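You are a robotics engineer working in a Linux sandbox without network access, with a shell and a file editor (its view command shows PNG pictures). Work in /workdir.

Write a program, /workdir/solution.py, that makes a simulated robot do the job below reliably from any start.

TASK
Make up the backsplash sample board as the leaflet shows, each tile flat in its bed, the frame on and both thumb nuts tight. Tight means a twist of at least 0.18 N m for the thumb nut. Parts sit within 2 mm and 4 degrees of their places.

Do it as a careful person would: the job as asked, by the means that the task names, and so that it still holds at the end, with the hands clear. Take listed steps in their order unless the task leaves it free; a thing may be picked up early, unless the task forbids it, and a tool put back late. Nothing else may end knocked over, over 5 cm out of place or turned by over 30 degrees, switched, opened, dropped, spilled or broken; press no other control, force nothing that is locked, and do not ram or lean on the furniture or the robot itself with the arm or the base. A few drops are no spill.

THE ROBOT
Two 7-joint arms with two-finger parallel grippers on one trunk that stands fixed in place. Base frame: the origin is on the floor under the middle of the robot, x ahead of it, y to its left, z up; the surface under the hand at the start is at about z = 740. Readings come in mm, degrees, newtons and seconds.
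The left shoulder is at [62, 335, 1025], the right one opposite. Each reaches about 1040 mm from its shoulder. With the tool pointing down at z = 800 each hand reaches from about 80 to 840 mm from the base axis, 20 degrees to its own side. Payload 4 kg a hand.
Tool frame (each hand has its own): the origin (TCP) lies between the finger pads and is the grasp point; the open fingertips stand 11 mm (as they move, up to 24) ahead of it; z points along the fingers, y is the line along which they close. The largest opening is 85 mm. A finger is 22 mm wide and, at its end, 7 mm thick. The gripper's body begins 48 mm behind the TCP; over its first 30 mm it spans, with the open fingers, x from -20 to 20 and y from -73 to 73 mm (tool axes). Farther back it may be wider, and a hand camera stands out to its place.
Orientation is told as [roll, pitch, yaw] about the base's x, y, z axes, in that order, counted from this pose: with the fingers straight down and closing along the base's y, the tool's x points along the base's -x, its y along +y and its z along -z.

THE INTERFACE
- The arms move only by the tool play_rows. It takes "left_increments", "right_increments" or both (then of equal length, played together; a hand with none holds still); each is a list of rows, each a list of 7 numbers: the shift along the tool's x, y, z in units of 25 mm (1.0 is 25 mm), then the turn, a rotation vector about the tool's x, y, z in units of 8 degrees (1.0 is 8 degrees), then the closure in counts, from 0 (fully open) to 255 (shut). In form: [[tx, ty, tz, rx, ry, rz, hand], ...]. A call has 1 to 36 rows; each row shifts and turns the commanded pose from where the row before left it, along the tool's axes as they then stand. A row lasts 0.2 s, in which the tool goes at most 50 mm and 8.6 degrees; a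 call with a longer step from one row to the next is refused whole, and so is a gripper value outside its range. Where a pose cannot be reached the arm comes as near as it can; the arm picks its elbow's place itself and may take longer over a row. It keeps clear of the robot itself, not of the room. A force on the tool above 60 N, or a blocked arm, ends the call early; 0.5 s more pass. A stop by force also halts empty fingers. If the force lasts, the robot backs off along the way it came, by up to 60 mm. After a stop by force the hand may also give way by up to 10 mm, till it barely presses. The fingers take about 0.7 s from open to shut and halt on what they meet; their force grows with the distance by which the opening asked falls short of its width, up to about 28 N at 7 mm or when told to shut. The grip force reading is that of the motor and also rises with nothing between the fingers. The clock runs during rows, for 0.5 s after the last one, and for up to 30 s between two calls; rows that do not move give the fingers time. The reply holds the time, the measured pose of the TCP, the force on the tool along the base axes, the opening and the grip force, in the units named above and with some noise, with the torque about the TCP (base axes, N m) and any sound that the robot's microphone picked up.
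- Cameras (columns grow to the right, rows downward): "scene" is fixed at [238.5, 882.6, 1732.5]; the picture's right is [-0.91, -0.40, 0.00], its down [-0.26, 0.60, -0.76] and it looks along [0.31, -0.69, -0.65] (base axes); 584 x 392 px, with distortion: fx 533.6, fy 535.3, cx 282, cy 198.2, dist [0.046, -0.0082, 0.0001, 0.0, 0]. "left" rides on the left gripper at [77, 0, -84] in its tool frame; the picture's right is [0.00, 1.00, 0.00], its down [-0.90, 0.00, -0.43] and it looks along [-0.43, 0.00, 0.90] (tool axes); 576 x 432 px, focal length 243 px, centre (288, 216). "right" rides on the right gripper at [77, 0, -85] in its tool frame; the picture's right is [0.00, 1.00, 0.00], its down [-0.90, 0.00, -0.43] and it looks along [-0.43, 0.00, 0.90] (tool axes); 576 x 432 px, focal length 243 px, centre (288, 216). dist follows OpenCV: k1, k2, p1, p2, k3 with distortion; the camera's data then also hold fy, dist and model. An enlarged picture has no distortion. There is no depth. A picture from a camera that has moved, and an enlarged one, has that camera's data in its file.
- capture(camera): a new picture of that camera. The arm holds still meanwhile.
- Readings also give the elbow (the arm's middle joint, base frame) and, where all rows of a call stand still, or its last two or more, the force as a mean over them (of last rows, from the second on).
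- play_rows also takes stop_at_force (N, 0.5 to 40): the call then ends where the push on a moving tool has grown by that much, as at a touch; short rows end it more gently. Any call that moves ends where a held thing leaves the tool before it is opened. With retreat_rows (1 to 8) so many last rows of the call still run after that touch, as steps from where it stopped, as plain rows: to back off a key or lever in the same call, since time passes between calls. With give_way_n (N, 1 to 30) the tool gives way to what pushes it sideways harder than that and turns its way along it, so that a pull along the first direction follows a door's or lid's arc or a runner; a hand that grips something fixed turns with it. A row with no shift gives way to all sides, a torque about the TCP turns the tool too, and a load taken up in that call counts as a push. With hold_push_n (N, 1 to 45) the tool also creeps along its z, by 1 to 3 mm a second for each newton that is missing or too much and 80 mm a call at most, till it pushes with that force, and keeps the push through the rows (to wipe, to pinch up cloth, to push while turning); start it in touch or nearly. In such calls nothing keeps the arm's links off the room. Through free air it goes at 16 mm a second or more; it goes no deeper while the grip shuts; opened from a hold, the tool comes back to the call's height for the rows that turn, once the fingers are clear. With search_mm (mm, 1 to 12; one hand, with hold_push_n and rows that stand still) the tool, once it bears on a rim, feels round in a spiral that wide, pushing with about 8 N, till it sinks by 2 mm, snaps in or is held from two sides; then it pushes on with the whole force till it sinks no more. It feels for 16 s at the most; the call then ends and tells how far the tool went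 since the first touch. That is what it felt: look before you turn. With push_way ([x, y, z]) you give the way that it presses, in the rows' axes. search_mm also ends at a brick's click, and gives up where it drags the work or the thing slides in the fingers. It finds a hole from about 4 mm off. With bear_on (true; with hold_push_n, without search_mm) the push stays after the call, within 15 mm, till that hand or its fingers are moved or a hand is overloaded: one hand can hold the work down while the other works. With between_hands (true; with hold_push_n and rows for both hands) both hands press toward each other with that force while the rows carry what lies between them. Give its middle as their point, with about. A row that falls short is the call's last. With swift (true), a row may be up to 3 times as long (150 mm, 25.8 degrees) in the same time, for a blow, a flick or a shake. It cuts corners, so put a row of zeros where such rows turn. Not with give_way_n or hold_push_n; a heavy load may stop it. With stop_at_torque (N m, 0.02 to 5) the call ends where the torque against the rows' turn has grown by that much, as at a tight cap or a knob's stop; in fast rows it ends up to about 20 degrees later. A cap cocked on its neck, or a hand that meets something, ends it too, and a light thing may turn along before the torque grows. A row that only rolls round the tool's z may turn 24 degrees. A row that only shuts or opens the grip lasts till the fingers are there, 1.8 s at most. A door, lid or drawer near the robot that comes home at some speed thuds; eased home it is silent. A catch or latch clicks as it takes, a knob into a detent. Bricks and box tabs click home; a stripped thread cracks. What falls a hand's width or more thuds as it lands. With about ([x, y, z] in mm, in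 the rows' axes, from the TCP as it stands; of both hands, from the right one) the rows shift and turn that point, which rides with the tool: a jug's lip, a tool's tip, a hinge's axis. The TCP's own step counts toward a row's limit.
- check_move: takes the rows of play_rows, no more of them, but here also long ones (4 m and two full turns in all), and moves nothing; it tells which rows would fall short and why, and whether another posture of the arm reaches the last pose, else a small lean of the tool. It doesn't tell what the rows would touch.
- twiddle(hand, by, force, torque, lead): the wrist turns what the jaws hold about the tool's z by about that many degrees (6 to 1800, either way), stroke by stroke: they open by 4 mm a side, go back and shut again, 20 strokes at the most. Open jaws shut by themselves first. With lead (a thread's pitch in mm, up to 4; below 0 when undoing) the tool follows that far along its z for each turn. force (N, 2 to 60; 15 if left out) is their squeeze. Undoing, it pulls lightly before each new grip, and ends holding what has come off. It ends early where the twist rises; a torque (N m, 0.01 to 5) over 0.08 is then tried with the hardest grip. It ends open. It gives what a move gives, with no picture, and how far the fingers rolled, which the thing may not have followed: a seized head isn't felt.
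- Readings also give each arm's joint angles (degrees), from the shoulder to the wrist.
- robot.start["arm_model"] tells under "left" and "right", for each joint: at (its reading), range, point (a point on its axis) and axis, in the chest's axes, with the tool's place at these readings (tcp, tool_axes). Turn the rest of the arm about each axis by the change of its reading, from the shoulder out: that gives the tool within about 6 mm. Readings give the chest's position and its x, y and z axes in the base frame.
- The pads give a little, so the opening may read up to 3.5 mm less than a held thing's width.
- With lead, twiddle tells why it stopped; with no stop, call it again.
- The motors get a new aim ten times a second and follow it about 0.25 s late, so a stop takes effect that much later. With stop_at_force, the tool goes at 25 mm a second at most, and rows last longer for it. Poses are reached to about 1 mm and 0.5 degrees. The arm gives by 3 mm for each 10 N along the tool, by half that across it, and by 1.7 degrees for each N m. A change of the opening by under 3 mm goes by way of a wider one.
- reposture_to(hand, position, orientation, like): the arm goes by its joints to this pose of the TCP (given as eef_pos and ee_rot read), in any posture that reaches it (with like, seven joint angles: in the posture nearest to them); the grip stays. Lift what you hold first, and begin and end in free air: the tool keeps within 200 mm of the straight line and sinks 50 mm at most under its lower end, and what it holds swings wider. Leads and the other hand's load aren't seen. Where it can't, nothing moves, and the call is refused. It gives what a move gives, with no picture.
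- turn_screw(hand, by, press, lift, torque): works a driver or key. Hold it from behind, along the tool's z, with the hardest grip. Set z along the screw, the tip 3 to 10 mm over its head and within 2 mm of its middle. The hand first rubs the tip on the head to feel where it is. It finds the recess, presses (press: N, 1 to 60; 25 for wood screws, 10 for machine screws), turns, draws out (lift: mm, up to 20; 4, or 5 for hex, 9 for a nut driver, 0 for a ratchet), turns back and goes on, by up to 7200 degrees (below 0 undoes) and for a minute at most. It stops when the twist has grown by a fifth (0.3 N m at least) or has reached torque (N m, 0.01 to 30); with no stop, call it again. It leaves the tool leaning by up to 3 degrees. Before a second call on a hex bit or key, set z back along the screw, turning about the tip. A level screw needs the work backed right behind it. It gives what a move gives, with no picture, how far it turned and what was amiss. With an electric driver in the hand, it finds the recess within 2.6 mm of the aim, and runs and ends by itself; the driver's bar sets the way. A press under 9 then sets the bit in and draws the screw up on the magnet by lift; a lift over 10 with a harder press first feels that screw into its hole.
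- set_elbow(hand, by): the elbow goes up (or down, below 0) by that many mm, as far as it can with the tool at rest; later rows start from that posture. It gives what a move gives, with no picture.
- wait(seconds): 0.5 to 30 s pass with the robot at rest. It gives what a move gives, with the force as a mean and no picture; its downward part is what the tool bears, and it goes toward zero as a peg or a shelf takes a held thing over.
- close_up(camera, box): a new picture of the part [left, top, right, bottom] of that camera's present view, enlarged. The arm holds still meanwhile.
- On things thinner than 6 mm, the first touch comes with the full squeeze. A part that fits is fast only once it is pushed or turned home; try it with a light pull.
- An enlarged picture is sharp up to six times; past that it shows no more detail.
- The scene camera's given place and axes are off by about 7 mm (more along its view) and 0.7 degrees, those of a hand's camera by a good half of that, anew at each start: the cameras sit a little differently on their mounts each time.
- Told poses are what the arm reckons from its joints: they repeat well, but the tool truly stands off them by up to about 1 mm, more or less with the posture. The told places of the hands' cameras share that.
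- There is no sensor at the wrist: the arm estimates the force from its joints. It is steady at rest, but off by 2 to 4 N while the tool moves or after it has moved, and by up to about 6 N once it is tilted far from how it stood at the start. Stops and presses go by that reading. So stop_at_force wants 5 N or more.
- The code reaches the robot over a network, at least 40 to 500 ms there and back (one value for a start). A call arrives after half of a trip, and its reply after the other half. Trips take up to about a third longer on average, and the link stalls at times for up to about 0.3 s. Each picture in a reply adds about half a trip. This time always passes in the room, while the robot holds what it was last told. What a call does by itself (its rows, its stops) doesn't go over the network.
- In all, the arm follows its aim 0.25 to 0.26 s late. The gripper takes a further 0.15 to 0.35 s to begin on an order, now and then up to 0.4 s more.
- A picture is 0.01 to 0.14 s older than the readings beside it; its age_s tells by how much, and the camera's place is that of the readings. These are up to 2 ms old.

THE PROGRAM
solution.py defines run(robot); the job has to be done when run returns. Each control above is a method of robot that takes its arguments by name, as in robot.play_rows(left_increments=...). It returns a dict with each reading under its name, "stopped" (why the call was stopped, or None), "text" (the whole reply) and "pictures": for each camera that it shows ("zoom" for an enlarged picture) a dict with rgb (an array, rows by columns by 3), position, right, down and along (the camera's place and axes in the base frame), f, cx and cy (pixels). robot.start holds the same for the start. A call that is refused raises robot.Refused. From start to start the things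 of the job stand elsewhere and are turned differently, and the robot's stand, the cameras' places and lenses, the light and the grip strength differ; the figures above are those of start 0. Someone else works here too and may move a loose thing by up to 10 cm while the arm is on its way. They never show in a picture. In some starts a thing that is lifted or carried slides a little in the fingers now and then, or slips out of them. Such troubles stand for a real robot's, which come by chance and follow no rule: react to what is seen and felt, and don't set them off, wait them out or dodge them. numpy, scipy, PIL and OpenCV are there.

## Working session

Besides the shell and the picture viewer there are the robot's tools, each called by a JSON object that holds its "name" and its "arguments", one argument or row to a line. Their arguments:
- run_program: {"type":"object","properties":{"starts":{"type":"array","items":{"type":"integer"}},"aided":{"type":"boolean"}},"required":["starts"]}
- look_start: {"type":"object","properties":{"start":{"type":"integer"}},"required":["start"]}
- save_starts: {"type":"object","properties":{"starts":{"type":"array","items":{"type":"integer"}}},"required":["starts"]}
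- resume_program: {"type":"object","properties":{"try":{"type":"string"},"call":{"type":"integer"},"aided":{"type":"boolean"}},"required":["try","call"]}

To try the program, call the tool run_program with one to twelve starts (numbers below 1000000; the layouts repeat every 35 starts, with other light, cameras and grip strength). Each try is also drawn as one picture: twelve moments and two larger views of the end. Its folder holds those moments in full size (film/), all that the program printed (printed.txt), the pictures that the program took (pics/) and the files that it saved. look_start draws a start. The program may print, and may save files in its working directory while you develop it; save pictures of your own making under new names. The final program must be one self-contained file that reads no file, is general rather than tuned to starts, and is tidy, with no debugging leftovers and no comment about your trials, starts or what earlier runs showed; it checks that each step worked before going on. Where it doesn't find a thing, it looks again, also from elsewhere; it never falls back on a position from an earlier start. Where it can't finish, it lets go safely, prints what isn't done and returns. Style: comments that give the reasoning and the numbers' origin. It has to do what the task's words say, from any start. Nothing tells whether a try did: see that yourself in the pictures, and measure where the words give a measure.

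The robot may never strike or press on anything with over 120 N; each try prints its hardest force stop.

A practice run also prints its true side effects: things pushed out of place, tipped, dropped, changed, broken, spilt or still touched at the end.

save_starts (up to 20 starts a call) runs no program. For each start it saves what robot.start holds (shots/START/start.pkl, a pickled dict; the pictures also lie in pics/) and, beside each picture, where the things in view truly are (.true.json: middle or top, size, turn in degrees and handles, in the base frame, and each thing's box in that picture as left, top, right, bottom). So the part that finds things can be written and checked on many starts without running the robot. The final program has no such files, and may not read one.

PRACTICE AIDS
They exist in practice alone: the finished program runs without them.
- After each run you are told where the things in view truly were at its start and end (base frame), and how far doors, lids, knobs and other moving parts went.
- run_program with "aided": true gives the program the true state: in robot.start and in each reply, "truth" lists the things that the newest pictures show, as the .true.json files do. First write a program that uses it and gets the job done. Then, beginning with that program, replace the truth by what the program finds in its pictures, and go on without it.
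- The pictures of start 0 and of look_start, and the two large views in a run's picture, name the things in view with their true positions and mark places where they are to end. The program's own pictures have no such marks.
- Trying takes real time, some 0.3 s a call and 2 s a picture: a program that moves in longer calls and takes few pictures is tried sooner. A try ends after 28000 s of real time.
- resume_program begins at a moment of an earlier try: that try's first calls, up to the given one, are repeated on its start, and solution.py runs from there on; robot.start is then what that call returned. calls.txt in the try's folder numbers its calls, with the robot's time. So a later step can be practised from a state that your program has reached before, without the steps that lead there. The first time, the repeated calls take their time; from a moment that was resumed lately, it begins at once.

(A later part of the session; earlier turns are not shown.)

View /workdir/pics/s.png

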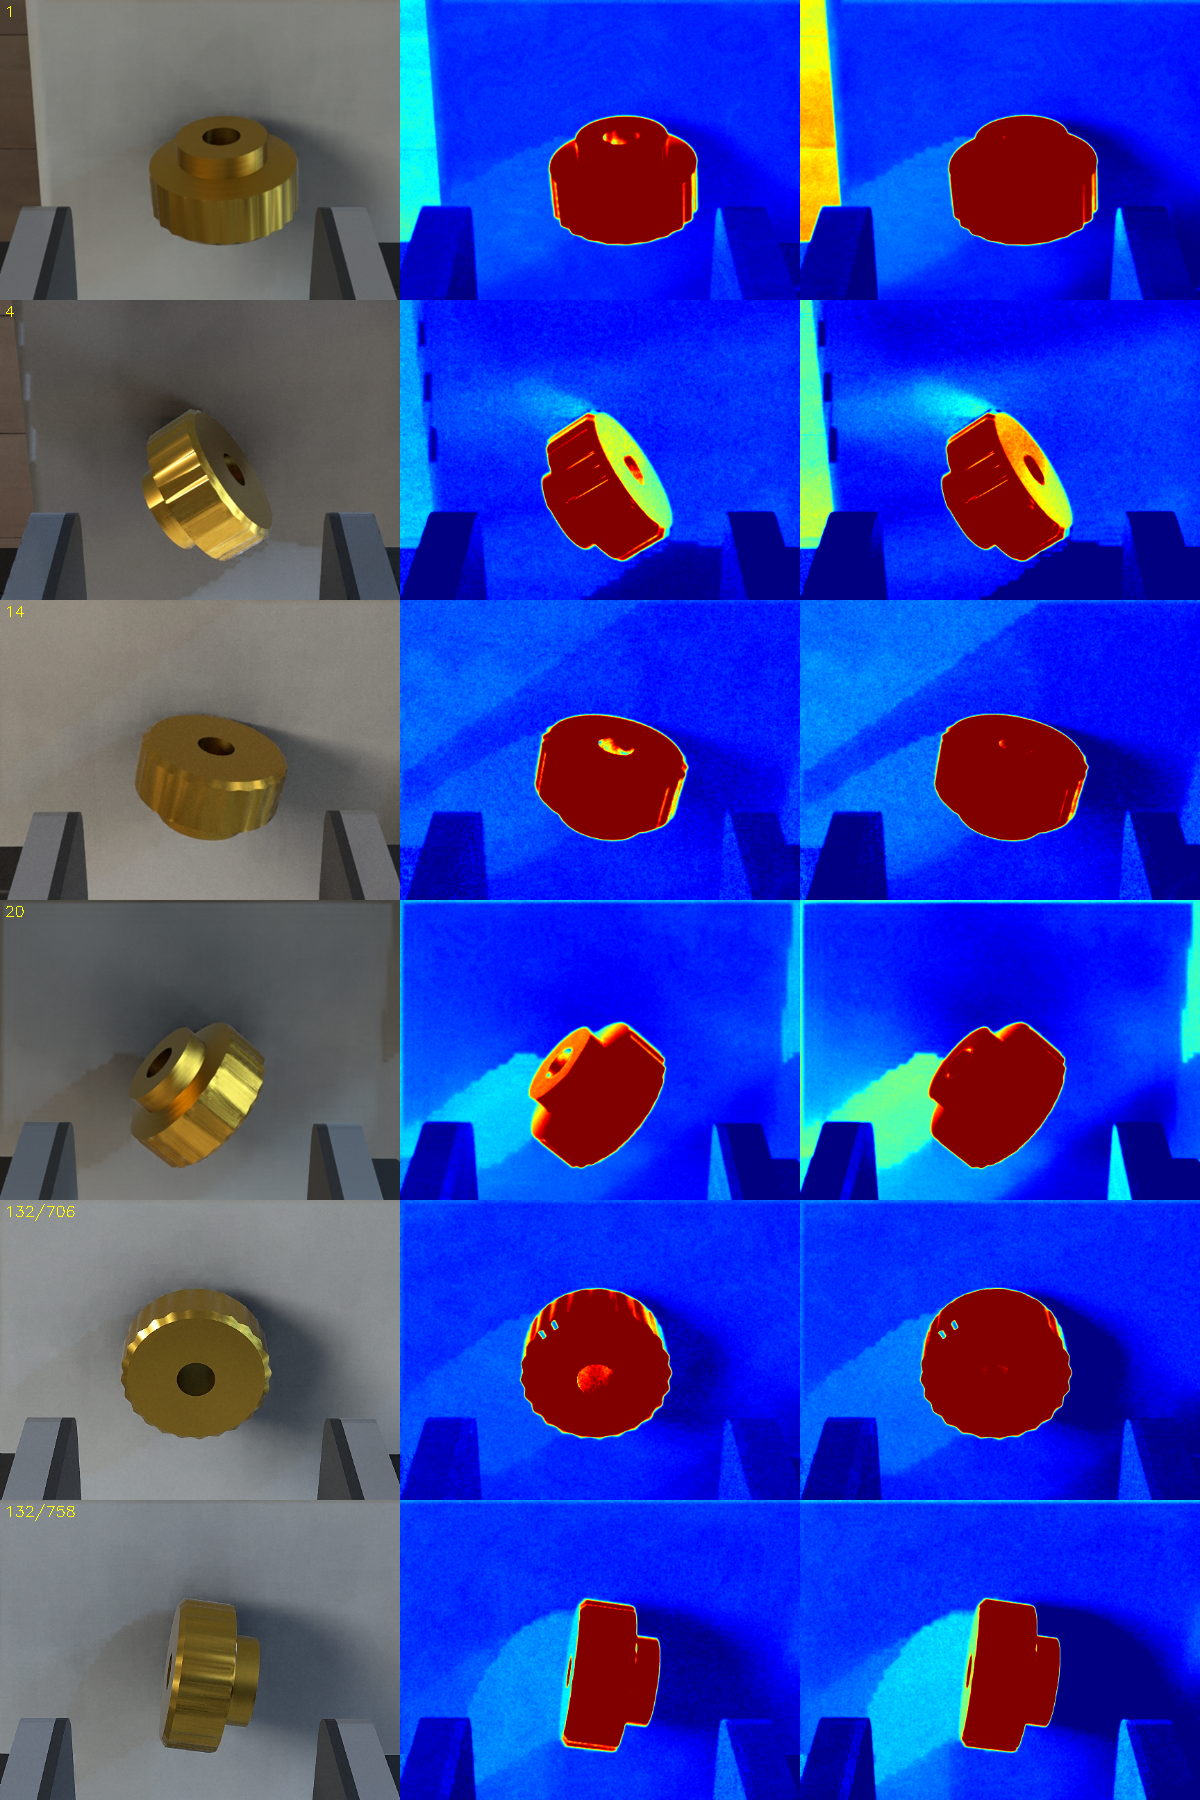

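```bash
cd /workdir && sed -n 1,195p src/f_job.py
```

```text
# ---------------------------------------------------------------- the job

TRAVEL = TABLE + 110  # TCP height at which the empty fingers clear the rack at the table's end (73 mm)
HEADROOM = 10.0       # between a carried part and what it passes over
FRAME_DROOP = 20.0    # more for the frame: if it slides and tips by 5 degrees in the fingers, its far bar sinks so much
# How far the fingertips reach down a part's side: to just above the table, for a nut to well above the frame.
GRIP_DEPTHS = {"frame": 7.5, "nut": 9.5}
TILE_GRIP_DEPTH = 8.5
# How a part may lie in the fingers, as shifts and turns about the grip, each with the spread round it:
# as it was gripped, and slid downwards.
IN_HAND = {"frame": [((0, 0, -0.5, 0, 0, 0), (1.5, 1.2, 2.5, 2.5, 1, 0.7)),
                     ((0, 0, -4, 0, 0, 0), (2, 1.2, 3, 4, 3, 1))],
           "nut": [((0, 0, -0.5, 0, 0, 0), (2, 1, 2, 1, 2, 0)),
                   ((0, 0, -4, 0, 0, 0), (4, 1, 4, 2, 10, 0))],
           "tile": [((0, 0, -0.8, 0, 0, 0), (1.5, 1.2, 2.2, 1, 1.5, 0.8)),
                    ((0, 0, -4, 0, 0, 0), (4, 1.2, 5, 2, 8, 1))]}
SHUT = 255
TIGHT = 0.3                # N m: the 0.18 asked for, and a margin for the arm's rough estimate
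PITCH = 1.0                # of the M6 studs
PROUD, MISSED = 1.1, -4.0  # a tile's top felt above or below its seated height; the arm tells heights to about 1 mm
MOST_TROUBLES, MOST_ACTIONS, MOST_SECONDS = 24, 140, 3000  # about twice what the job takes


def name_of(step):
    return f"{step[0]} at ({step[1]:g}, {step[2]:g})" if step != FRAME_STEP else "frame"


def spiral(middle, width, rocking):
    """Level tool poses that circle out to this width and return, rocking by so many degrees."""
    return [Pose(middle.p + heading(36 * k) * min(0.15 * k, width), rot_z(rocking * np.sin(0.9 * k)) @ middle.R)
            for k in range(26)] + [middle]


class Job:
    def __init__(self, robot):
        self.robot = robot
        self.left, self.right = self.hands = [Hand(robot, "left"), Hand(robot, "right")]
        self.failures = (Trouble, robot.Refused)
        self.layout = Layout(self.hands)
        self.working = None    # the hand that is over the table; the other one is parked
        self.surveys = 0
        self.doubts = []
        self.astray = []       # parts that have dropped or were not laid well, at their last known poses
        self.done = []
        self.set_down = None   # the part that is at its place but not yet checked
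        self.rechecks = 0      # how many times running the part in work was found almost home after a mishap
        self.tight = False     # whether the nut in work has taken the full twist

    @property
    def board(self):
        return self.layout.board

    def home(self, step):
        return self.board.pose @ home_of(step)

    @property
    def ahead(self):
        return [step for step in STEPS if step not in self.done]

    def takers(self, kind):
        """The hands that reach the place where the next part of this kind is to go."""
        return self.layout.reaching(self.home(next(step for step in self.ahead if step[0] == kind)).p)

    # ------------------------------------------------------------ getting about

    def rise(self, hand):
        if hand.aim.p[2] < TRAVEL:
            hand.go(hand.aim.at(TRAVEL), step=25)
        hand.unroll()

    def park(self, hand):
        """Out to the hand's own side, in a posture that leaves the wrist its whole window."""
        self.rise(hand)
        rest = Pose([480, hand.side * 520, 1000], tool_axes(180))
        if hand is self.working:
            hand.go(Pose(rest.p, tool_axes(np.clip(yaw_and_lean(hand.aim.R)[0], 120, 240))))
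            self.working = None
        hand.unwind(rest)

    def travel(self, hand, goal, opening=None):
        """Up, across and down."""
        if self.working not in (hand, None):
            self.park(self.working)
        self.working = hand
        self.rise(hand)
        if opening is not None:
            hand.closure = min(SHUT, counts(opening))
        hand.go(*([goal.at(TRAVEL)] if goal.p[2] < TRAVEL else []), goal)

    def over(self, hand, point, z, yaw, back=0.0):
        """An upright pose over a point, drawn in towards the shoulder as far as the reach at that height asks."""
        out = at_height(point - hand.shoulder, 0)
        return Pose(at_height(point - unit(out) * (back + max(0.0, np.linalg.norm(out) - 650)), z), tool_axes(yaw))

    # ------------------------------------------------------------ looking

    def sweep(self):
        """Five overlapping pictures of the table; from one survey to the next they are taken from other places."""
        aside = (0, -70, 50)[self.surveys % 3]
        rounds = [(self.left, (-40, 240, 520)), (self.right, (-340, -650))]
        views = []
        for hand, places in sorted(rounds, key=lambda pair: pair[0] is not self.working):
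            for y in np.add(places, aside):
                # At yaw 90 the camera is 77 mm to the right of the fingers; the lean turns it to the table's middle.
                self.travel(hand, Pose([675, y + 77, 1090], tool_axes(90, [0, -18, 0])), opening=85)
                views.append((hand, hand.look([[x, y + dy, TABLE] for x in (440, 1010) for dy in (-110, 300)])))
        return views

    def seek(self, lost, others):
        """Look closely, from two sides, for a part that has dropped."""
        hand = self.layout.reaching(lost.pose.p)[0]
        views = []
        for yaw in np.array([250 if self.surveys % 2 else 110, 180]):
            # The camera comes to stand nearly over the spot.
            self.travel(hand, self.over(hand, lost.pose.p + 50 * heading(yaw), TABLE + 190, yaw), opening=85)
            views.append(hand.look(Thing("near", lost.pose.at(TABLE), lost.size + 160).outline()))
        return find_dropped(hand.look(), views, lost, others, self.doubts)

    def survey(self):
        """Find the board and the loose parts afresh."""
        layout = self.layout
        if not self.surveys:
            for hand in self.hands:
                self.park(hand)
        known, kinds = [], [step[0] for step in self.ahead]
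        others = [part for part in layout.parts if part not in self.astray]
        others += [Thing(step[0], self.home(step)) for step in self.done]
        for lost in self.astray:
            found = lost.kind in kinds and self.seek(lost, others + known + [self.board])
            if found:
                lost.pose = found.pose
                known.append(lost)
                kinds.remove(lost.kind)
        self.astray = [lost for lost in self.astray if not (lost in known and lost.on_table)]
        taken = self.sweep()
        self.surveys += 1
        views = [view for _, view in taken]
        # Nobody turns the board round, so once it is known only nearby yaws are tried.
        yaws = np.arange(-42, 43, 3) + self.board.pose.yaw if self.board else range(0, 360, 3)
        shape = board_shape(self.done)
        score, pose = Plan(views, TABLE + shape.points[shape.on_top, 2].mean()).candidates(shape, yaws, 1)[0]
        if score < 0.5:
            raise Trouble("the board is not in sight")
        layout.board = Thing("board", pose.at(TABLE))
        for hand in self.hands:
            if hand.mount is MOUNT:
                self.calibrate(hand)
        for hand, view in taken:
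            view.camera = view.tool @ hand.mount
        earlier = [part for part in layout.parts if part.on_table and part not in known + self.astray]
        layout.parts, top = find_parts(views, self.board, kinds, known, earlier, layout.outside, self.doubts)
        layout.add_table(top)

    def calibrate(self, hand):
        """The camera sits some millimetres off its given place; views of the ribs at three turns tell where."""
        views = []
        for yaw, back, height in ((90, 0, 170), (180, 0, 170), (270, 60, 210)):
            self.travel(hand, self.over(hand, self.board.pose.p, TABLE + height, yaw, back))
            views.append(hand.look())
        hand.mount, self.board.pose = fit_mount(views, self.board.pose)

    def measure_board(self, hand, views, spread, loose=()):
        """Fit the board's pose. While ribs show, height and tilt are left free, to take up the camera's last error."""
        blocks = list(loose)
        for part in self.layout.parts:
            blocks += [] if part.on_table else part_blocks(part.kind, part.pose, 2)
        if hand.load:
            blocks += part_blocks(hand.load.kind, hand.pose @ hand.held, 1)
        step, shape, start = self.ahead[0], board_shape(self.done), self.board.pose.at(TABLE - 0.3)
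        spreads = (spread, spread, 0 if step == FRAME_STEP else 2, 0.3, 0.3, spread / 2)
        fit = locate(views, start, shape, spreads, blocks)
        # Among so many parallel edges some agree with a wrong pose, so a fit from farther afield is tried against it.
        rival = locate(views, search(views[:1], start, shape, (50, 50, 0, 0, 0, 6), blocks), shape, spreads, blocks)
        fit = rival if rival.merit > 1.3 * fit.merit else fit
        if fit.support < 0.45 or fit.count < 15:
            raise Trouble("the board is not where it was")
        if self.done and step in BEDS:
            # Laid tiles may lie anywhere within their play, so the ribs have the last word.
            fit = refine(views, fit.pose, board_shape(self.done, True), (0.25, 0.25, 0.4, 0.1, 0.1, 0.15), blocks)
        place = fit.pose @ home_of(step)
        self.board.pose = flat(place.p, place.yaw) @ home_of(step).inverse()
        if gap_xy(self.board.pose.p, start.p) > 15:
            raise Trouble("the board has moved")

    def measure_load(self, hand, view):
        """Fit the part's pose in the fingers: as it was gripped, unless the edges clearly show that it has moved."""
        kind = hand.load.kind
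        grip = Pose(hand.gripped.inverse()([0, 0, tip_reach(hand.opening) - 3]))
        shape = SHAPES[kind].about(grip.p)
        gripped = view.tool @ hand.gripped @ grip
        fits = [locate([view], gripped.nudged(np.array(move, float)), shape, spread, held=True)
                for move, spread in IN_HAND.get(kind, IN_HAND["tile"])]
        fit = max(fits, key=lambda fit: fit.merit * (1.15 if fit is fits[0] else 1.0))
```

```bash
cd /workdir && sed -n 240,340p src/f_job.py; sed -n 236,277p src/d_survey.py; grep -n -A14 "def edge_room" src/e_plan.py
```

```text
    @staticmethod
    def holds(hand, width):
        # The pads give by up to 3.5 mm.
        return width - 5 < hand.opening < width + 3

    def check_grip(self, hand, kind, width):
        if not self.holds(hand, width):
            raise Trouble(f"the {kind} is not in the fingers")

    def pick(self, hand, part, grip, yaw=None):
        """Grip a part, square to its face; yaw tells which way round the wrist is to be."""
        def tool():
            place = part.pose @ grip
            return Pose(place.p, place.turned(180 * (abs(wrap(place.yaw - yaw)) > 90)).R @ TOOL_DOWN)

        yaw = yaw or wrist_yaws((part.pose @ grip).yaw)[0]
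        above = Pose(tool().p + UP * (110 if part.kind == "frame" else 65), tool_axes(yaw))
        self.approach(hand, part, above, part.width + 2 * SPARE)
        if part.kind == "nut":
            # A nut is round, so its axes are taken to be those of the grip.
            part.pose, grip = part.pose @ grip, Pose([0, 0, 0])
        goal, tip, normal = tool(), tip_reach(hand.opening), part.pose.R[:, 2]
        depth = GRIP_DEPTHS.get(part.kind, TILE_GRIP_DEPTH)
        final = goal.shifted(normal * (part.height - depth + tip_reach(part.width)))
        hand.go(final.shifted(15 * normal), step=20)
        hand.settle(final.shifted(15 * normal), 0.5)
        if part.on_table:
            # The fingertips feel for the table, so that the grip gets its true depth.
            clear = hand.feel(TABLE + tip - 7, expected=TABLE + tip + 2.5) and hand.tips < TABLE + 4.5
            if clear:
                hand.level()
        else:
            # What the part has dropped on may stop the fingers early; a grip 3 mm deep is the least that holds.
            hand.feel(final.p[2], along=normal)
            short = (hand.pose.p - final.p) @ normal
            clear, final = short < depth - 3, final.shifted((short + 0.3) * normal)
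        if not clear:
            self.layout.cramped.append(goal.p)
            self.doubts += [] if part.on_table else [Thing(part.kind, part.pose)]
            raise Trouble(f"the fingers did not come down beside the {part.kind}")
        hand.play([hand.aim.shifted(normal * ((final.p - hand.aim.p) @ normal))])
        hand.settle(final, 0.4, 2)
        hand.grip(SHUT)
        if not self.holds(hand, part.width):
            raise self.disproved(part, by_touch=True)
        # The part may yet come to lie where it has been missed on the board.
        self.doubts = [doubt for doubt in self.doubts if doubt.gap(self.board) > 0]
        hand.load = part
        hand.gripped = hand.held = final.at(hand.pose.p[2]).inverse() @ part.pose
        self.layout.parts.remove(part)
        self.astray = [lost for lost in self.astray if lost.kind != part.kind or gap_xy(lost.pose.p, part.pose.p) > 100]

    def tool_for(self, hand, place):
        """The tool pose that puts the load at place, either way round, with the least turn that the arm allows."""
        def cost(tool):
            yaw = yaw_and_lean(tool.R)[0]
            return (abs(yaw - yaw_and_lean(hand.aim.R)[0]) + 50 * max(0.0, abs(yaw - 180) - WINDOW)
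                    + 50 * max(0.0, gap_xy(tool.p, hand.shoulder) - REACH))

        if hand.load.kind == "nut":
            place = flat(place.p, (hand.aim @ hand.held).yaw)
        return min((place.turned(turn) @ hand.held.inverse() for turn in (0, 180)), key=cost)

    def ground_under(self, load):
        """The height of what lies under a carried part or close to it; on the table that may be a nut."""
        deck = home_of(STEPS[-1]).p[2] if FRAME_STEP in self.done else BEARER
        obstacles = [(self.board, TABLE + deck)] + [(part, part.top) for part in self.layout.parts]
        for step in STEPS[-2:]:
            size = SIZES["nut"] if step in self.done else (STUD_WIDTH, STUD_WIDTH)
            obstacles.append((Thing("stud", self.home(step), size), TABLE + STUD + 2))
        reach = Thing("reach", load.pose, load.size + [0, 2 * FINGER_THICK])
        return max([TABLE + HEIGHTS["nut"]] + [top for thing, top in obstacles if reach.gap(thing) < 10])

    def route(self, hand, stops):
        """The rows that lead through these tool poses, each no higher than what the load passes asks."""
        kind = hand.load.kind
        way = stops[:1] + [pose for a, b in zip(stops, stops[1:])
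                           for pose in hand.waypoints(a, b, 20, 5 if kind == "frame" else 7, ease=False)]
        loads = [Thing(kind, pose @ hand.held) for pose in way]
        room = HEADROOM + FRAME_DROOP * (kind == "frame")
        lifts = [self.ground_under(load) + room - load.foot for load in loads]
        # Heights are reached a row early and left a row late, at 8 mm a row.
        rows, heights = np.arange(len(way)), np.array([pose.p[2] for pose in way]) + lifts
        return [pose.at((heights - 8 * np.maximum(np.abs(rows - row) - 1, 0)).max()) for row, pose in enumerate(way)]

    def carry(self, hand, goal):
        """Bring the tool over goal by a low way, round the studs if it can: a load that slips has a short fall."""
        kind, start = hand.load.kind, hand.aim
        if kind == "frame":
            # The frame swings wide as it turns, so it first comes away from the leaflet.
            ways = [self.route(hand, [start, start.shifted([min(0.0, goal.p[0] - start.p[0]), 0, 0]), goal])]
        else:
            ways = [self.route(hand, [start, goal])]
            straight, aside = hand.waypoints(start, goal, 5, ease=False), np.cross(unit(goal.p - start.p), UP)
            bends = [straight[len(straight) * quarters // 4].shifted(aside * by)
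                     for quarters in (1, 2, 3) for by in (-80, -40, 40, 80)]
            ways += [self.route(hand, [start, bend, goal]) for bend in bends
                     if in_reach(hand, bend.p) and self.layout.room[cell_of(bend.p)] > 25]
        way = min(ways, key=lambda way: sum((pose @ hand.held).p[2] - TABLE for pose in way))
        hand.go(way[0].at(max(way[0].p[2], start.p[2] + 5)), step=10)
    radius = SIZES["nut"][0] / 2
    places = [view.on_level(TABLE + z + radius, middle) for z in (0, FLOOR + THICK, BEARER + HEIGHTS["frame"])]
    best = max((flat(place, yaw) for place in places for yaw in range(0, 360, 6)), key=overlap)
    rival = max(overlap(Pose(place, spin([0, lean, 0])).raised(-6)) for place in places for lean in (90, -90))
    return best.raised(-radius) if overlap(best) > max(0.7, rival) else None


def find_dropped(wide, views, lost, others, doubts):
    """A part that fell near its last known pose, on whatever lay there; None if it does not show.

    The wide view, which has bare table in it to judge colours by, gives guesses; the close views test them.
    """
    near = footprint(Thing("near", lost.pose.at(TABLE), (220, 220)))
    alike = [other for other in others if material(other.kind) == material(lost.kind)]
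    guesses = []
    for height in (2, 12, 22, 32):  # on the table, on a tile or in a bed, on laid tiles, on the frame
        plan = Plan([wide], TABLE + height + lost.height)
        # It may touch a part of its own colour, so one side need not show.
        rated = [(rating - doubt_of(thing, doubts), thing) for rating, thing in plan.rated(lost.kind, near, spared=1)
                 if not any(covers(other, thing) for other in alike)]
        guesses += [(plan.unlikeness(thing), thing) for _, thing in sorted(rated, key=lambda pair: -pair[0])[:2]]
    found = []
    for unlikeness, guess in guesses:
        if lost.kind == "nut":
            fit = locate(views, guess.pose, DISTANT_NUT, (6, 6, 8, 0, 0, 0))
        else:
            fit = locate_leaning(views, guess, 12 if lost.kind == "frame" else 6)
        thing = Thing(lost.kind, fit.pose)
        # It rests on something, if only on an overlooked tile; two views tell heights to 5 mm.
        floats = thing.foot > max([TABLE + THICK] + [other.top for other in others if thing.gap(other) < 0]) + 5
        if not (thing.sunk or floats or any(covers(other, thing) for other in alike)):
            # A steep lean hides some of the edges that would speak against it.
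            found.append((fit.support - unlikeness - doubt_of(thing, doubts) - 0.003 * fit.pose.tilt, thing))
    rating, thing = max(found, key=lambda pair: pair[0], default=(0, None))
    return thing if rating > 0.4 else None


def covers(other, thing):
    """Whether a supposed part is no more than a piece of another one's face, or its twin seen at a wrong height."""
    corners = np.abs(other.pose.inverse()(thing.outline()[:4]))
    aside, above = (15, 40) if other.kind == thing.kind and other.on_table else (5, 9)
    return (corners < np.r_[other.size / 2 + aside, above]).all()
91:    def edge_room(self, thing, shifts):
92-        """How far the shifted thing stays from the table's edge and from the fixed things on it."""
93-        return self.room[cell_of(thing.outline() + np.asarray(shifts)[..., None, :])].min(-1)
94-
95-    def around(self, thing):
96-        """The others that lie on the table."""
97-        return [other for other in [self.board] + self.parts if other is not thing and other.on_table]
98-
99-    def reaching(self, point):
100-        """The hands that reach a point, the nearer one first; if neither does, the nearer one."""
101-        hands = sorted(self.hands, key=lambda hand: gap_xy(point, hand.shoulder))
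102-        return [hand for hand in hands if in_reach(hand, point)] or hands[:1]
103-
104-    def grip_free(self, part, grip, hand, shifts=(0, 0, 0), spare=0.0):
105-        fingers = jaws(part, grip)
```

```bash
cd /workdir && sed -n 425,883p src/f_job.py
```

```text
        goal = part.pose.p + shift
        back = [0, 0, -100 if part.kind == "frame" else -60, 0, 0, 0]
        self.approach(hand, part, pressing_pose(hand, part).nudged(back), 85)
        tool, shift = pressing_pose(hand, part), at_height(goal - part.pose.p, 0)
        hand.grip(SHUT)
        hand.go(tool.raised(10), step=15)
        if not hand.feel(tool.p[2] - 10, expected=tool.p[2] + 3):
            raise Trouble(f"the fingers did not meet the {part.kind}")
        # The outstretched arm yields 1 mm to 1.5 N, so this presses with some 9 N; rubber grips better than the table.
        start = hand.aim.at(hand.pose.p[2] - 6)
        hand.follow([start] + hand.waypoints(start, start.shifted(shift), 6))
        hand.go(tool.shifted(shift).raised(15), step=15)
        hand.closure = 0
        hand.go(tool.shifted(shift).nudged(back), step=15)
        part.pose = part.pose.shifted(shift)
        self.examine(hand, part)

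    # ------------------------------------------------------------ making room and bringing things within reach

    def hand_over(self, part, hands):
        """The first hand puts a part where the others reach it too."""
        place, blockers = self.layout.plan_place(part, hands, hands, [])
        if blockers:
            return self.clear_away(blockers, [Thing(part.kind, place, part.size + 10)])
        self.transfer(hands[0], part, place)

    def drag(self, part, keep_clear, depth=0):
        """Slide a part that lies too far or too cramped to be gripped."""
        takers = self.layout.reaching(part.pose.p) if part.kind == "frame" else self.takers(part.kind)
        try:
            hand, shift, blockers = self.layout.plan_slide(part, takers, keep_clear)
        except Trouble:
            self.doubts.append(part)
            raise
        if blockers:
            return self.clear_away(blockers, keep_clear + swept(part, shift), depth + 1)
        self.slide(hand, part, shift)

    def clear_away(self, blockers, keep_clear, depth=0):
        """Take one of the parts that lie in the way out of it, which may first need room made for it."""
        if depth > 4:
            raise Trouble("the parts are in each other's way")
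        options = []
        for part in (part for part in blockers if part.kind != "frame"):
            for hand in self.layout.able(part):
                with suppress(Trouble):
                    takers = self.takers(part.kind)
                    place, others = self.layout.plan_place(part, [hand], takers, keep_clear)
                    options.append((len(others), hand not in takers, hand, part, place, others))
        if not options:
            return self.drag(blockers[0], keep_clear, depth)
        _, _, hand, part, place, others = min(options, key=lambda option: option[:2])
        if others:
            return self.clear_away(others, keep_clear + [Thing(part.kind, place, part.size + 10)], depth + 1)
        self.transfer(hand, part, place)

    def pull_board(self, shift):
        """Slide the board by the frame if that is on, by a bearer while the beds are empty, or else by a stud."""
        if FRAME_STEP in self.done:
            grips = grips_on("frame")
            width, tips, most = BAR_WIDTH, BEARER + 1.5, 120
        elif self.done:
            # The board swivels about a stud, so it goes only a short way before the next look.
            grips = [flat([x, 0, 0], 90) for x in (STUD_X, -STUD_X)]
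            width, tips, most = STUD_WIDTH, BEARER + 2, 30
        else:
            grips = [flat([x, y, 0], 90) for x in (STUD_X, -STUD_X) for y in (0, 35, -35)]
            width, tips, most = BEARER_WIDTH, RIB + 0.8, 80
        shift = shift * min(1.0, most / np.linalg.norm(shift))

        def cost(choice):
            """A pull in line with the middle, and from ahead of it, turns the board least."""
            hand, grip = choice
            point, lever = self.board.pose(grip.p), self.board.pose.R @ grip.p
            return (abs(np.cross(lever, unit(shift))[2]) - 0.3 * lever @ unit(shift)
                    + 1000 * (not in_reach(hand, point)) + 1000 * (not in_reach(hand, point + shift)))

        hand, grip = min(((hand, grip) for hand in self.hands for grip in grips), key=cost)
        if cost((hand, grip)) > 500:
            raise Trouble("the board cannot be reached")

        def tool():
            place = self.board.pose @ grip
            return Pose(at_height(place.p, TABLE + tips + tip_reach(width)), tool_axes(wrist_yaws(place.yaw)[0]))

        self.travel(hand, tool().at(TRAVEL), opening=width + 2 * SPARE + 2)
        self.measure_board(hand, [hand.look()], 10)
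        goal = tool()
        hand.go(goal.raised(12), step=15)
        if hand.feel(goal.p[2]):
            hand.go(hand.aim.raised(0.8))
        self.close_on(hand, "board", width)
        stopped = hand.play(hand.waypoints(hand.aim, hand.aim.shifted(shift), 5))
        # The arm lags its aim by up to 12 mm against the friction; it would spring on when let go and catch the work.
        hand.play([hand.pose] * 2)
        self.release(hand, 12)
        if stopped:
            raise Trouble(f"the {hand.name} arm {stopped}")
        self.survey()
        if self.done[-1:] == [FRAME_STEP]:
            # Nothing holds the frame down yet, so it is checked again.
            self.set_down = Thing("frame", self.home(self.done.pop()))

    # ------------------------------------------------------------ the leaflet's steps

    def hover(self, hand, step, height):
        """Hold the load at this height over its place and look at both. Returns the tool pose that puts it home.

        Load and board are measured with the same camera, so that errors of the arm and the camera cancel.
        """
        kind, goal = hand.load.kind, self.tool_for(hand, self.home(step))
        # The load is looked at while it is still out of line, so that its edges cannot be mistaken for the board's.
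        if kind == "frame":
            self.carry(hand, goal.nudged([-30, 0, 0, 0, 0, 0]))
        else:
            self.carry(hand, Pose(goal.p, rot_z(np.copysign(20, 180 - yaw_and_lean(goal.R)[0])) @ goal.R))
        load = Thing(kind, hand.pose @ hand.held)
        self.measure_load(hand, hand.look(np.r_[load.outline(10, -8), load.outline(10, load.height)]))
        for _ in range(3):
            hand.go(self.tool_for(hand, self.home(step).raised(height)), step=10)
            bed = Thing(kind, self.home(step))
            self.measure_board(hand, [hand.look()] + ([hand.look(bed.outline(20))] if step in BEDS else []), 8)
            # If much is left to correct, the correction is checked by another look.
            if np.abs(hand.aim.offset_to(self.tool_for(hand, self.home(step).raised(height)))).max() < 3:
                break
        self.check_grip(hand, kind, load.width)
        return self.tool_for(hand, self.home(step))

    def leave(self, hand, step):
        """From here on the load is no longer carried, but waits at its place to be checked."""
        self.set_down, hand.load = hand.load, None
        self.set_down.pose = self.home(step)

    def lay_tile(self, hand, step):
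        goal = self.hover(hand, step, THICK + 7)
        # The joints are too narrow for a finger: the tips stay just above the neighbours and the tile drops home.
        tips = min(goal([x, 0, tip_reach(hand.opening)])[2] for x in (-FINGER_WIDTH / 2, FINGER_WIDTH / 2))
        goal = goal.raised(max(0.0, TABLE + FLOOR + THICK + 0.7 - tips))
        hand.go(goal, step=3)
        hand.settle(goal, 0.15, 10)
        self.leave(hand, step)
        self.release(hand)

    def press(self, hand, point, yaw):
        """Touch a point with the shut fingertips; returns the height at which they bear."""
        tool = Pose(point + UP * tip_reach(0), tool_axes(yaw))
        # They come in above a tile that may have landed on top of its neighbours.
        above = tool.raised(THICK + 3)
        hand.closure = SHUT
        hand.go(above.at(max(hand.aim.p[2], above.p[2])), above, step=15)
        hand.feel(tool.p[2] - 7, expected=tool.p[2] + 1.5)
        return hand.tips

    def feel_ends(self, hand, step, yaw):
        """Press on both ends of a bed; returns how far above a seated tile's top the fingers bear at +x and at -x."""
        half, rises = (SIZES[step[0]][0] - FINGER_WIDTH - 4) / 2, []
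        for x in (half, -half):
            # An end that is too far is pressed as near to it as the arm gets.
            line = self.home(step)([[x * share, 0, THICK] for share in (1, 0.7, 0.4, 0)])
            rises.append(self.press(hand, line[in_reach(hand, line, -15).argmax()], yaw) - (TABLE + FLOOR + THICK))
            hand.go(hand.aim.raised(THICK + 3), step=13)
        return rises

    def skim(self, hand, kind, home, yaw):
        """Pass the open fingers to and fro just above the laid tiles: what stands proud is pushed in over its bed."""
        opening = SIZES[kind][1] + 20
        tool = Pose(at_height(home.p, TABLE + FLOOR + THICK + 0.8 + tip_reach(opening)), tool_axes(yaw))
        hand.closure = counts(opening)
        hand.go(tool.at(max(hand.aim.p[2], tool.p[2] + 15)), tool.raised(15), step=15)
        if not hand.feel(tool.p[2]):
            hand.settle(tool)
            # Each finger goes 0.5 mm past the seated tile's edge, which makes up for the arm's lag.
            stops = [hand.aim.nudged([0, y, 0, 0, 0, 0]) for y in (0, 10.5, -10.5, 0)]
            hand.play([pose for a, b in zip(stops, stops[1:]) for pose in hand.waypoints(a, b, 1.5, ease=False)],
                      stop_at_force=15)

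    def rub(self, hand, tile, home, width):
        """Draw the tile under the fingertips to its bed, then round in a spiral, so that it drops in."""
        middle = hand.aim.shifted(at_height(home.p - tile.p, 0))
        middle = Pose(middle.p, rot_z(wrap(home.yaw - tile.yaw, 180)) @ middle.R)
        rows = hand.waypoints(hand.aim, middle, 1.5, 2, ease=False) + spiral(middle, width, 1.5)
        hand.play(rows[:MOST_ROWS], hold_push_n=7)
        hand.aim = hand.pose

    def check_tile(self, step):
        """Look at the tile and press on both its ends; if it rides on a rib or a neighbour, coax it in."""
        kind, lying = step[0], self.set_down.pose
        # At best the hand that is there already, but one that has felt the table's height.
        hands = self.layout.reaching(self.home(step).p)
        hand = min(hands, key=lambda hand: (not hand.excess, hand is not self.working))
        yaw = min(wrist_yaws(self.board.pose.yaw), key=lambda yaw: abs(yaw - yaw_and_lean(hand.aim.R)[0]))
        for attempt in range(8):
            stand = Pose(self.home(step).p + UP * 80, tool_axes(yaw))
            if hand is self.working and gap_xy(hand.aim.p, stand.p) < 50:
                hand.go(hand.aim.raised(15), step=15)
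                hand.closure = counts(60)
                hand.go(stand, step=25)
            else:
                self.travel(hand, stand, opening=60)
            views = [hand.look(), hand.look(Thing(kind, self.home(step)).outline(16, THICK))]
            self.measure_board(hand, views, 6, part_blocks(kind, lying, 2))
            # One picture leaves a tile's height open by some millimetres, so touch decides.
            rises, home = self.feel_ends(hand, step, yaw), self.home(step)
            if MISSED < min(rises) and max(rises) < PROUD:
                return hand.go(hand.aim.raised(30), step=20)
            if max(rises) <= MISSED:
                raise self.disproved(Thing(kind, home), by_touch=True)
            # A tile that has one end down lies off towards the other; by a finger's width if the finger missed it.
            downhill = home.R[:, 0] * np.sign(rises[1] - rises[0]) * (min(rises) < PROUD)
            if min(rises) <= MISSED:
                lying = home.shifted(-(FINGER_WIDTH + 2) * downhill)
            elif attempt % 2 == 0:
                self.skim(hand, kind, home, yaw)
                continue
            else:
                starts = (lying, home.raised(2), home.raised(2).shifted(-7 * downhill))
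                fit = best_fit(locate(views[1:], start, SHAPES[kind], (6, 6, 5, 12, 7, 7)) for start in starts)
                if fit.support < 0.55:
                    raise Trouble(f"the {kind} is not at its bed")
                lying = fit.pose
            self.set_down.pose = lying
            if self.press(hand, lying([0, 0, THICK]), yaw + wrap(lying.yaw - yaw, 180)) < home.p[2] + THICK + MISSED:
                raise Trouble(f"the {kind} is not at its bed")
            # The arm lags 1 to 2 mm behind its aim against the friction, so the spiral is wider than the play.
            # Downhill it goes twice that much too far, since the rib there stops the tile at its place.
            self.rub(hand, lying, home.shifted(4 * downhill), 2.3 + 0.25 * attempt)
            self.set_down.pose = lying = home
        raise Trouble(f"the {kind} does not go down in its bed")

    def frame_grip(self, frame, hand):
        """A grip and tool yaw with which the hand can both pick up the frame and put it on."""
        for grip in self.layout.free_grips(frame, hand):
            for yaw in wrist_yaws(frame.pose.yaw):
                for turn in (0, 180):
                    place = self.home(FRAME_STEP) @ flat([0, 0, 0], turn)
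                    if in_reach(hand, place(grip.p)) and abs(wrap(yaw + place.yaw - frame.pose.yaw - 180)) <= WINDOW:
                        return grip, yaw
        return None

    def on_studs(self, frame):
        """Whether both holes of a frame at this pose are past the studs' pointed ends."""
        holes = np.abs((self.board.pose.inverse() @ frame)([[STUD_X, 0, 0], [-STUD_X, 0, 0]]))
        return holes[:, 2].max() < STUD - 5 and gap_xy(holes, [STUD_X, 0, 0]).max() < 6

    def put_frame(self, hand, step):
        tips = STUD - BEARER
        goal = self.hover(hand, step, tips + 8)
        hand.go(goal.raised(tips + 2), step=4)
        hand.settle(goal.raised(tips + 2), 0.2, 6)
        # With the frame resting lightly on the studs' pointed ends, a small spiral lets each hole find its stud.
        low = hand.aim.raised(-6)
        hand.follow(hand.waypoints(hand.aim, low, 2, ease=False) + spiral(low, 2.5, 0.8))
        hand.feel(goal.p[2] - 2)
        self.check_grip(hand, "frame", BAR_WIDTH)
        self.leave(hand, step)
        self.release(hand)

    def check_frame(self, step):
        """See that the frame lies on its bearers, and press it down where it has caught on a stud."""
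        frame = self.set_down
        for _ in range(4):
            hand = self.working or self.layout.reaching(self.board.pose.p)[0]
            self.travel(hand, self.over(hand, self.board.pose.p, TABLE + 170, 180), opening=85)
            views = [hand.look()]
            self.measure_board(hand, views, 8, part_blocks("frame", frame.pose, 3))
            home = self.home(step)
            fit = best_frame_fit(views, best_fit(locate(views, start, SHAPES["frame"], (4, 4, 5, 3, 2, 2))
                                                 for start in (home.raised(2), frame.pose)))
            if fit.support < 0.65 or not self.on_studs(fit.pose):
                raise Trouble("the frame is not on the studs")
            frame.pose = fit.pose
            spots = fit.pose([[x, y, frame.height] for x in (-100, 0, 100) for y in (BAR_Y, -BAR_Y)])
            rises = spots[:, 2] - home.p[2] - frame.height
            if rises.max() < 2.5:
                return
            reached = [any(in_reach(hand, spot) for hand in self.hands) for spot in spots]
            spot = spots[np.where(reached, rises, -np.inf).argmax()]
            hand = self.layout.reaching(spot)[0]
            self.travel(hand, Pose(at_height(spot, TRAVEL), tool_axes(180)), opening=0)
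            self.press(hand, spot, 180)
            hand.feel(TABLE + BEARER + frame.height + tip_reach(0) - 3)
        raise Trouble("the frame does not go down on its bearers")

    def put_nut(self, hand, step):
        self.tight = False
        tip = STUD - home_of(step).p[2]
        for _ in range(3):
            goal = self.hover(hand, step, tip + 7).raised(tip)
            hand.go(goal.raised(2), step=4)
            hand.settle(goal.raised(2), 0.25, 6)
            hand.feel(goal.p[2] - 12, step=1)
            # On the stud's pointed end the nut sinks some 4 mm before the thread stops it.
            if hand.pose.p[2] > goal.p[2] - 2:
                hand.play([hand.aim] * 3, hold_push_n=8, search_mm=3)
                hand.aim = hand.pose
            self.check_grip(hand, "nut", hand.load.width)
            if hand.pose.p[2] < goal.p[2] - tip + 2:
                raise Trouble("the nut has come down beside the stud")
            if hand.pose.p[2] < goal.p[2] - 2:
                self.leave(hand, step)
                return self.screw(hand)
        raise Trouble("the nut does not go on the stud")

    def screw(self, hand):
        """Run the nut in the jaws down: some 7 turns, of which a call makes up to 3."""
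        for _ in range(5):
            hand.reading = self.robot.twiddle(hand=hand.name, by=1800, force=15, torque=TIGHT, lead=PITCH)
            stopped = hand.reading["stopped"]
            if stopped:
                self.tight = "rose to the torque" in stopped
                break
        hand.aim, hand.closure = hand.pose, counts(40)
        hand.go(hand.aim.raised(45), step=12)

    def check_nut(self, step):
        """A nut is done when it has taken the twist and is seen to lie on the frame; a cocked one stops higher."""
        hand = min(self.layout.reaching(self.home(step).p), key=lambda hand: hand is not self.working)
        for _ in range(3):
            self.travel(hand, Pose(self.home(step).p + UP * 70, tool_axes(180)), opening=40)
            nut = Thing("nut", self.home(step))
            views = [hand.look(), hand.look(np.r_[nut.outline(12), nut.outline(12, 26)])]
            self.measure_board(hand, views[:1], 8, part_blocks("nut", self.home(step).raised(5), 6))
            fit = locate(views[1:], self.home(step).raised(4), SHAPES["nut"], (1, 1, 8, 4, 4, 0))
            if fit.support < 0.5:
                raise Trouble("the nut is not on the stud")
            rise = fit.pose.p[2] - self.home(step).p[2]
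            if self.tight and rise < 2:
                return
            height = max(rise, 0) + nut.height - GRIP_DEPTHS["nut"] + tip_reach(nut.width)
            goal = Pose(self.home(step).p + UP * height, tool_axes(180))
            hand.go(goal.raised(12), step=15)
            hand.settle(goal.raised(12))
            hand.feel(goal.p[2])
            if self.tight:
                hand.reading = self.robot.twiddle(hand=hand.name, by=-360, force=25, lead=-PITCH)
            self.screw(hand)
        raise Trouble("the nut does not run down")

    # ------------------------------------------------------------ the loop

    def advance(self, step):
        """Do the one thing that the step needs next."""
        kind, layout = step[0], self.layout
        put, check = {"frame": (self.put_frame, self.check_frame),
                      "nut": (self.put_nut, self.check_nut)}.get(kind, (self.lay_tile, self.check_tile))
        if self.set_down:
            check(step)
            self.done.append(step)
            self.astray = [lost for lost in self.astray if lost is not self.set_down]
            kinds = [ahead[0] for ahead in self.ahead]
            layout.parts = [part for part in layout.parts if part is not self.set_down and part.kind in kinds]
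            self.set_down, self.rechecks = None, 0
            return
        strays = [part for part in layout.parts if not part.on_table and part.kind != kind]
        if strays:
            return self.clear_away(strays, [])
        # The studs need not be within reach until the frame is on and the table has emptied.
        shift, blockers = layout.plan_board([ahead for ahead in self.ahead if (ahead[0] == "nut") == (kind == "nut")])
        if blockers:
            return self.clear_away(blockers, swept(self.board, shift))
        if shift is not None:
            return self.pull_board(shift)
        parts = [part for part in layout.parts if part.kind == kind]
        if not parts:
            # Perhaps the true one has been doubted.
            self.doubts = [doubt for doubt in self.doubts if doubt.kind != kind]
            raise Trouble(f"no {kind} is in sight")
        if kind == "frame":
            part, hand = parts[0], self.layout.reaching(parts[0].pose.p)[0]
            grip = self.frame_grip(part, hand)
            if not grip:
                return self.drag(part, [])
        else:
            takers = self.layout.reaching(self.home(step).p)
            # Of like parts, one that has dropped on the board comes first, then the one that is easiest to get.
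            part = min(parts, key=lambda part: (part.on_table, not layout.able(part),
                                                not set(layout.able(part)) & set(takers),
                                                gap_xy(part.pose.p, self.board.pose.p)))
            able = layout.able(part)
            if not able:
                return self.drag(part, [])
            if not set(able) & set(takers):
                return self.hand_over(part, able + takers)
            hand = next(hand for hand in takers if hand in able)
            grip = (min(layout.free_grips(part, hand), key=lambda grip: abs(wrap((part.pose @ grip).yaw, 180))),)
        self.pick(hand, part, *grip)
        if part.upturned:
            return self.turn_over(hand)
        put(hand, step)

    def let_go(self):
        """Put what is held back where it came from, or note where it fell, and lift the hand off the work."""
        hand = self.working
        if hand is None:
            return
        hand.aim, part = hand.pose, hand.load
        if part:
            with suppress(*self.failures):
                self.check_grip(hand, part.kind, part.width)
                try:
                    self.lower(hand, part.pose)
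                except self.failures:
                    self.check_grip(hand, part.kind, part.width)
                    hand.feel(TABLE + tip_reach(hand.opening))
            part.pose = hand.pose @ hand.held
            self.astray.append(part)
        if part or hand.aim.p[2] < TRAVEL - 1:
            self.release(hand)

    def recover(self):
        """Let go and look again. A part that lies almost home is checked there; every third time it is picked up."""
        if self.set_down and self.set_down not in self.astray:
            self.astray.append(self.set_down)
        self.set_down = None
        self.let_go()
        self.survey()
        if len(self.layout.parts) < len(self.ahead):
            self.survey()
        step = self.ahead[0]
        near = [part for part in self.layout.parts if part.kind == step[0] and self.almost_home(part, step)]
        self.rechecks = (self.rechecks + 1) % 3 if near else 0
        if self.rechecks:
            self.set_down = near[0]

    def almost_home(self, part, step):
        if step == FRAME_STEP:
            return self.on_studs(part.pose)
        x, y, _ = np.abs(self.home(step).inverse()(part.pose.p))
        if part.kind == "nut":
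            return max(x, y) < 3
        # A tile that lies along its bed with its middle in it can be drawn home.
        return x < 0.4 * part.size[0] and y < 7 and abs(wrap(part.pose.yaw - self.board.pose.yaw, 180)) < 10

    def run(self):
        troubles, unsure = 0, True
        for _ in range(MOST_ACTIONS):
            seconds = max(hand.reading["time"] for hand in self.hands) - self.robot.start["time"]
            if not self.ahead or troubles >= MOST_TROUBLES or seconds > MOST_SECONDS:
                break
            try:
                if unsure:
                    self.recover()
                    unsure = False
                self.advance(self.ahead[0])
            except self.failures as trouble:
                print(f"Working on the {name_of(self.ahead[0])}: {trouble}. Looking again.")
                troubles, unsure = troubles + 1, True
        with suppress(*self.failures):
            self.let_go()
        with suppress(*self.failures):
            self.park(self.working or self.left)
        if self.ahead:
            print("Not done: " + "; ".join(name_of(step) for step in self.ahead))
        else:
            print("The board is made up: ten tiles, the frame, both nuts tight.")


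def run(robot):
    Job(robot).run()
```

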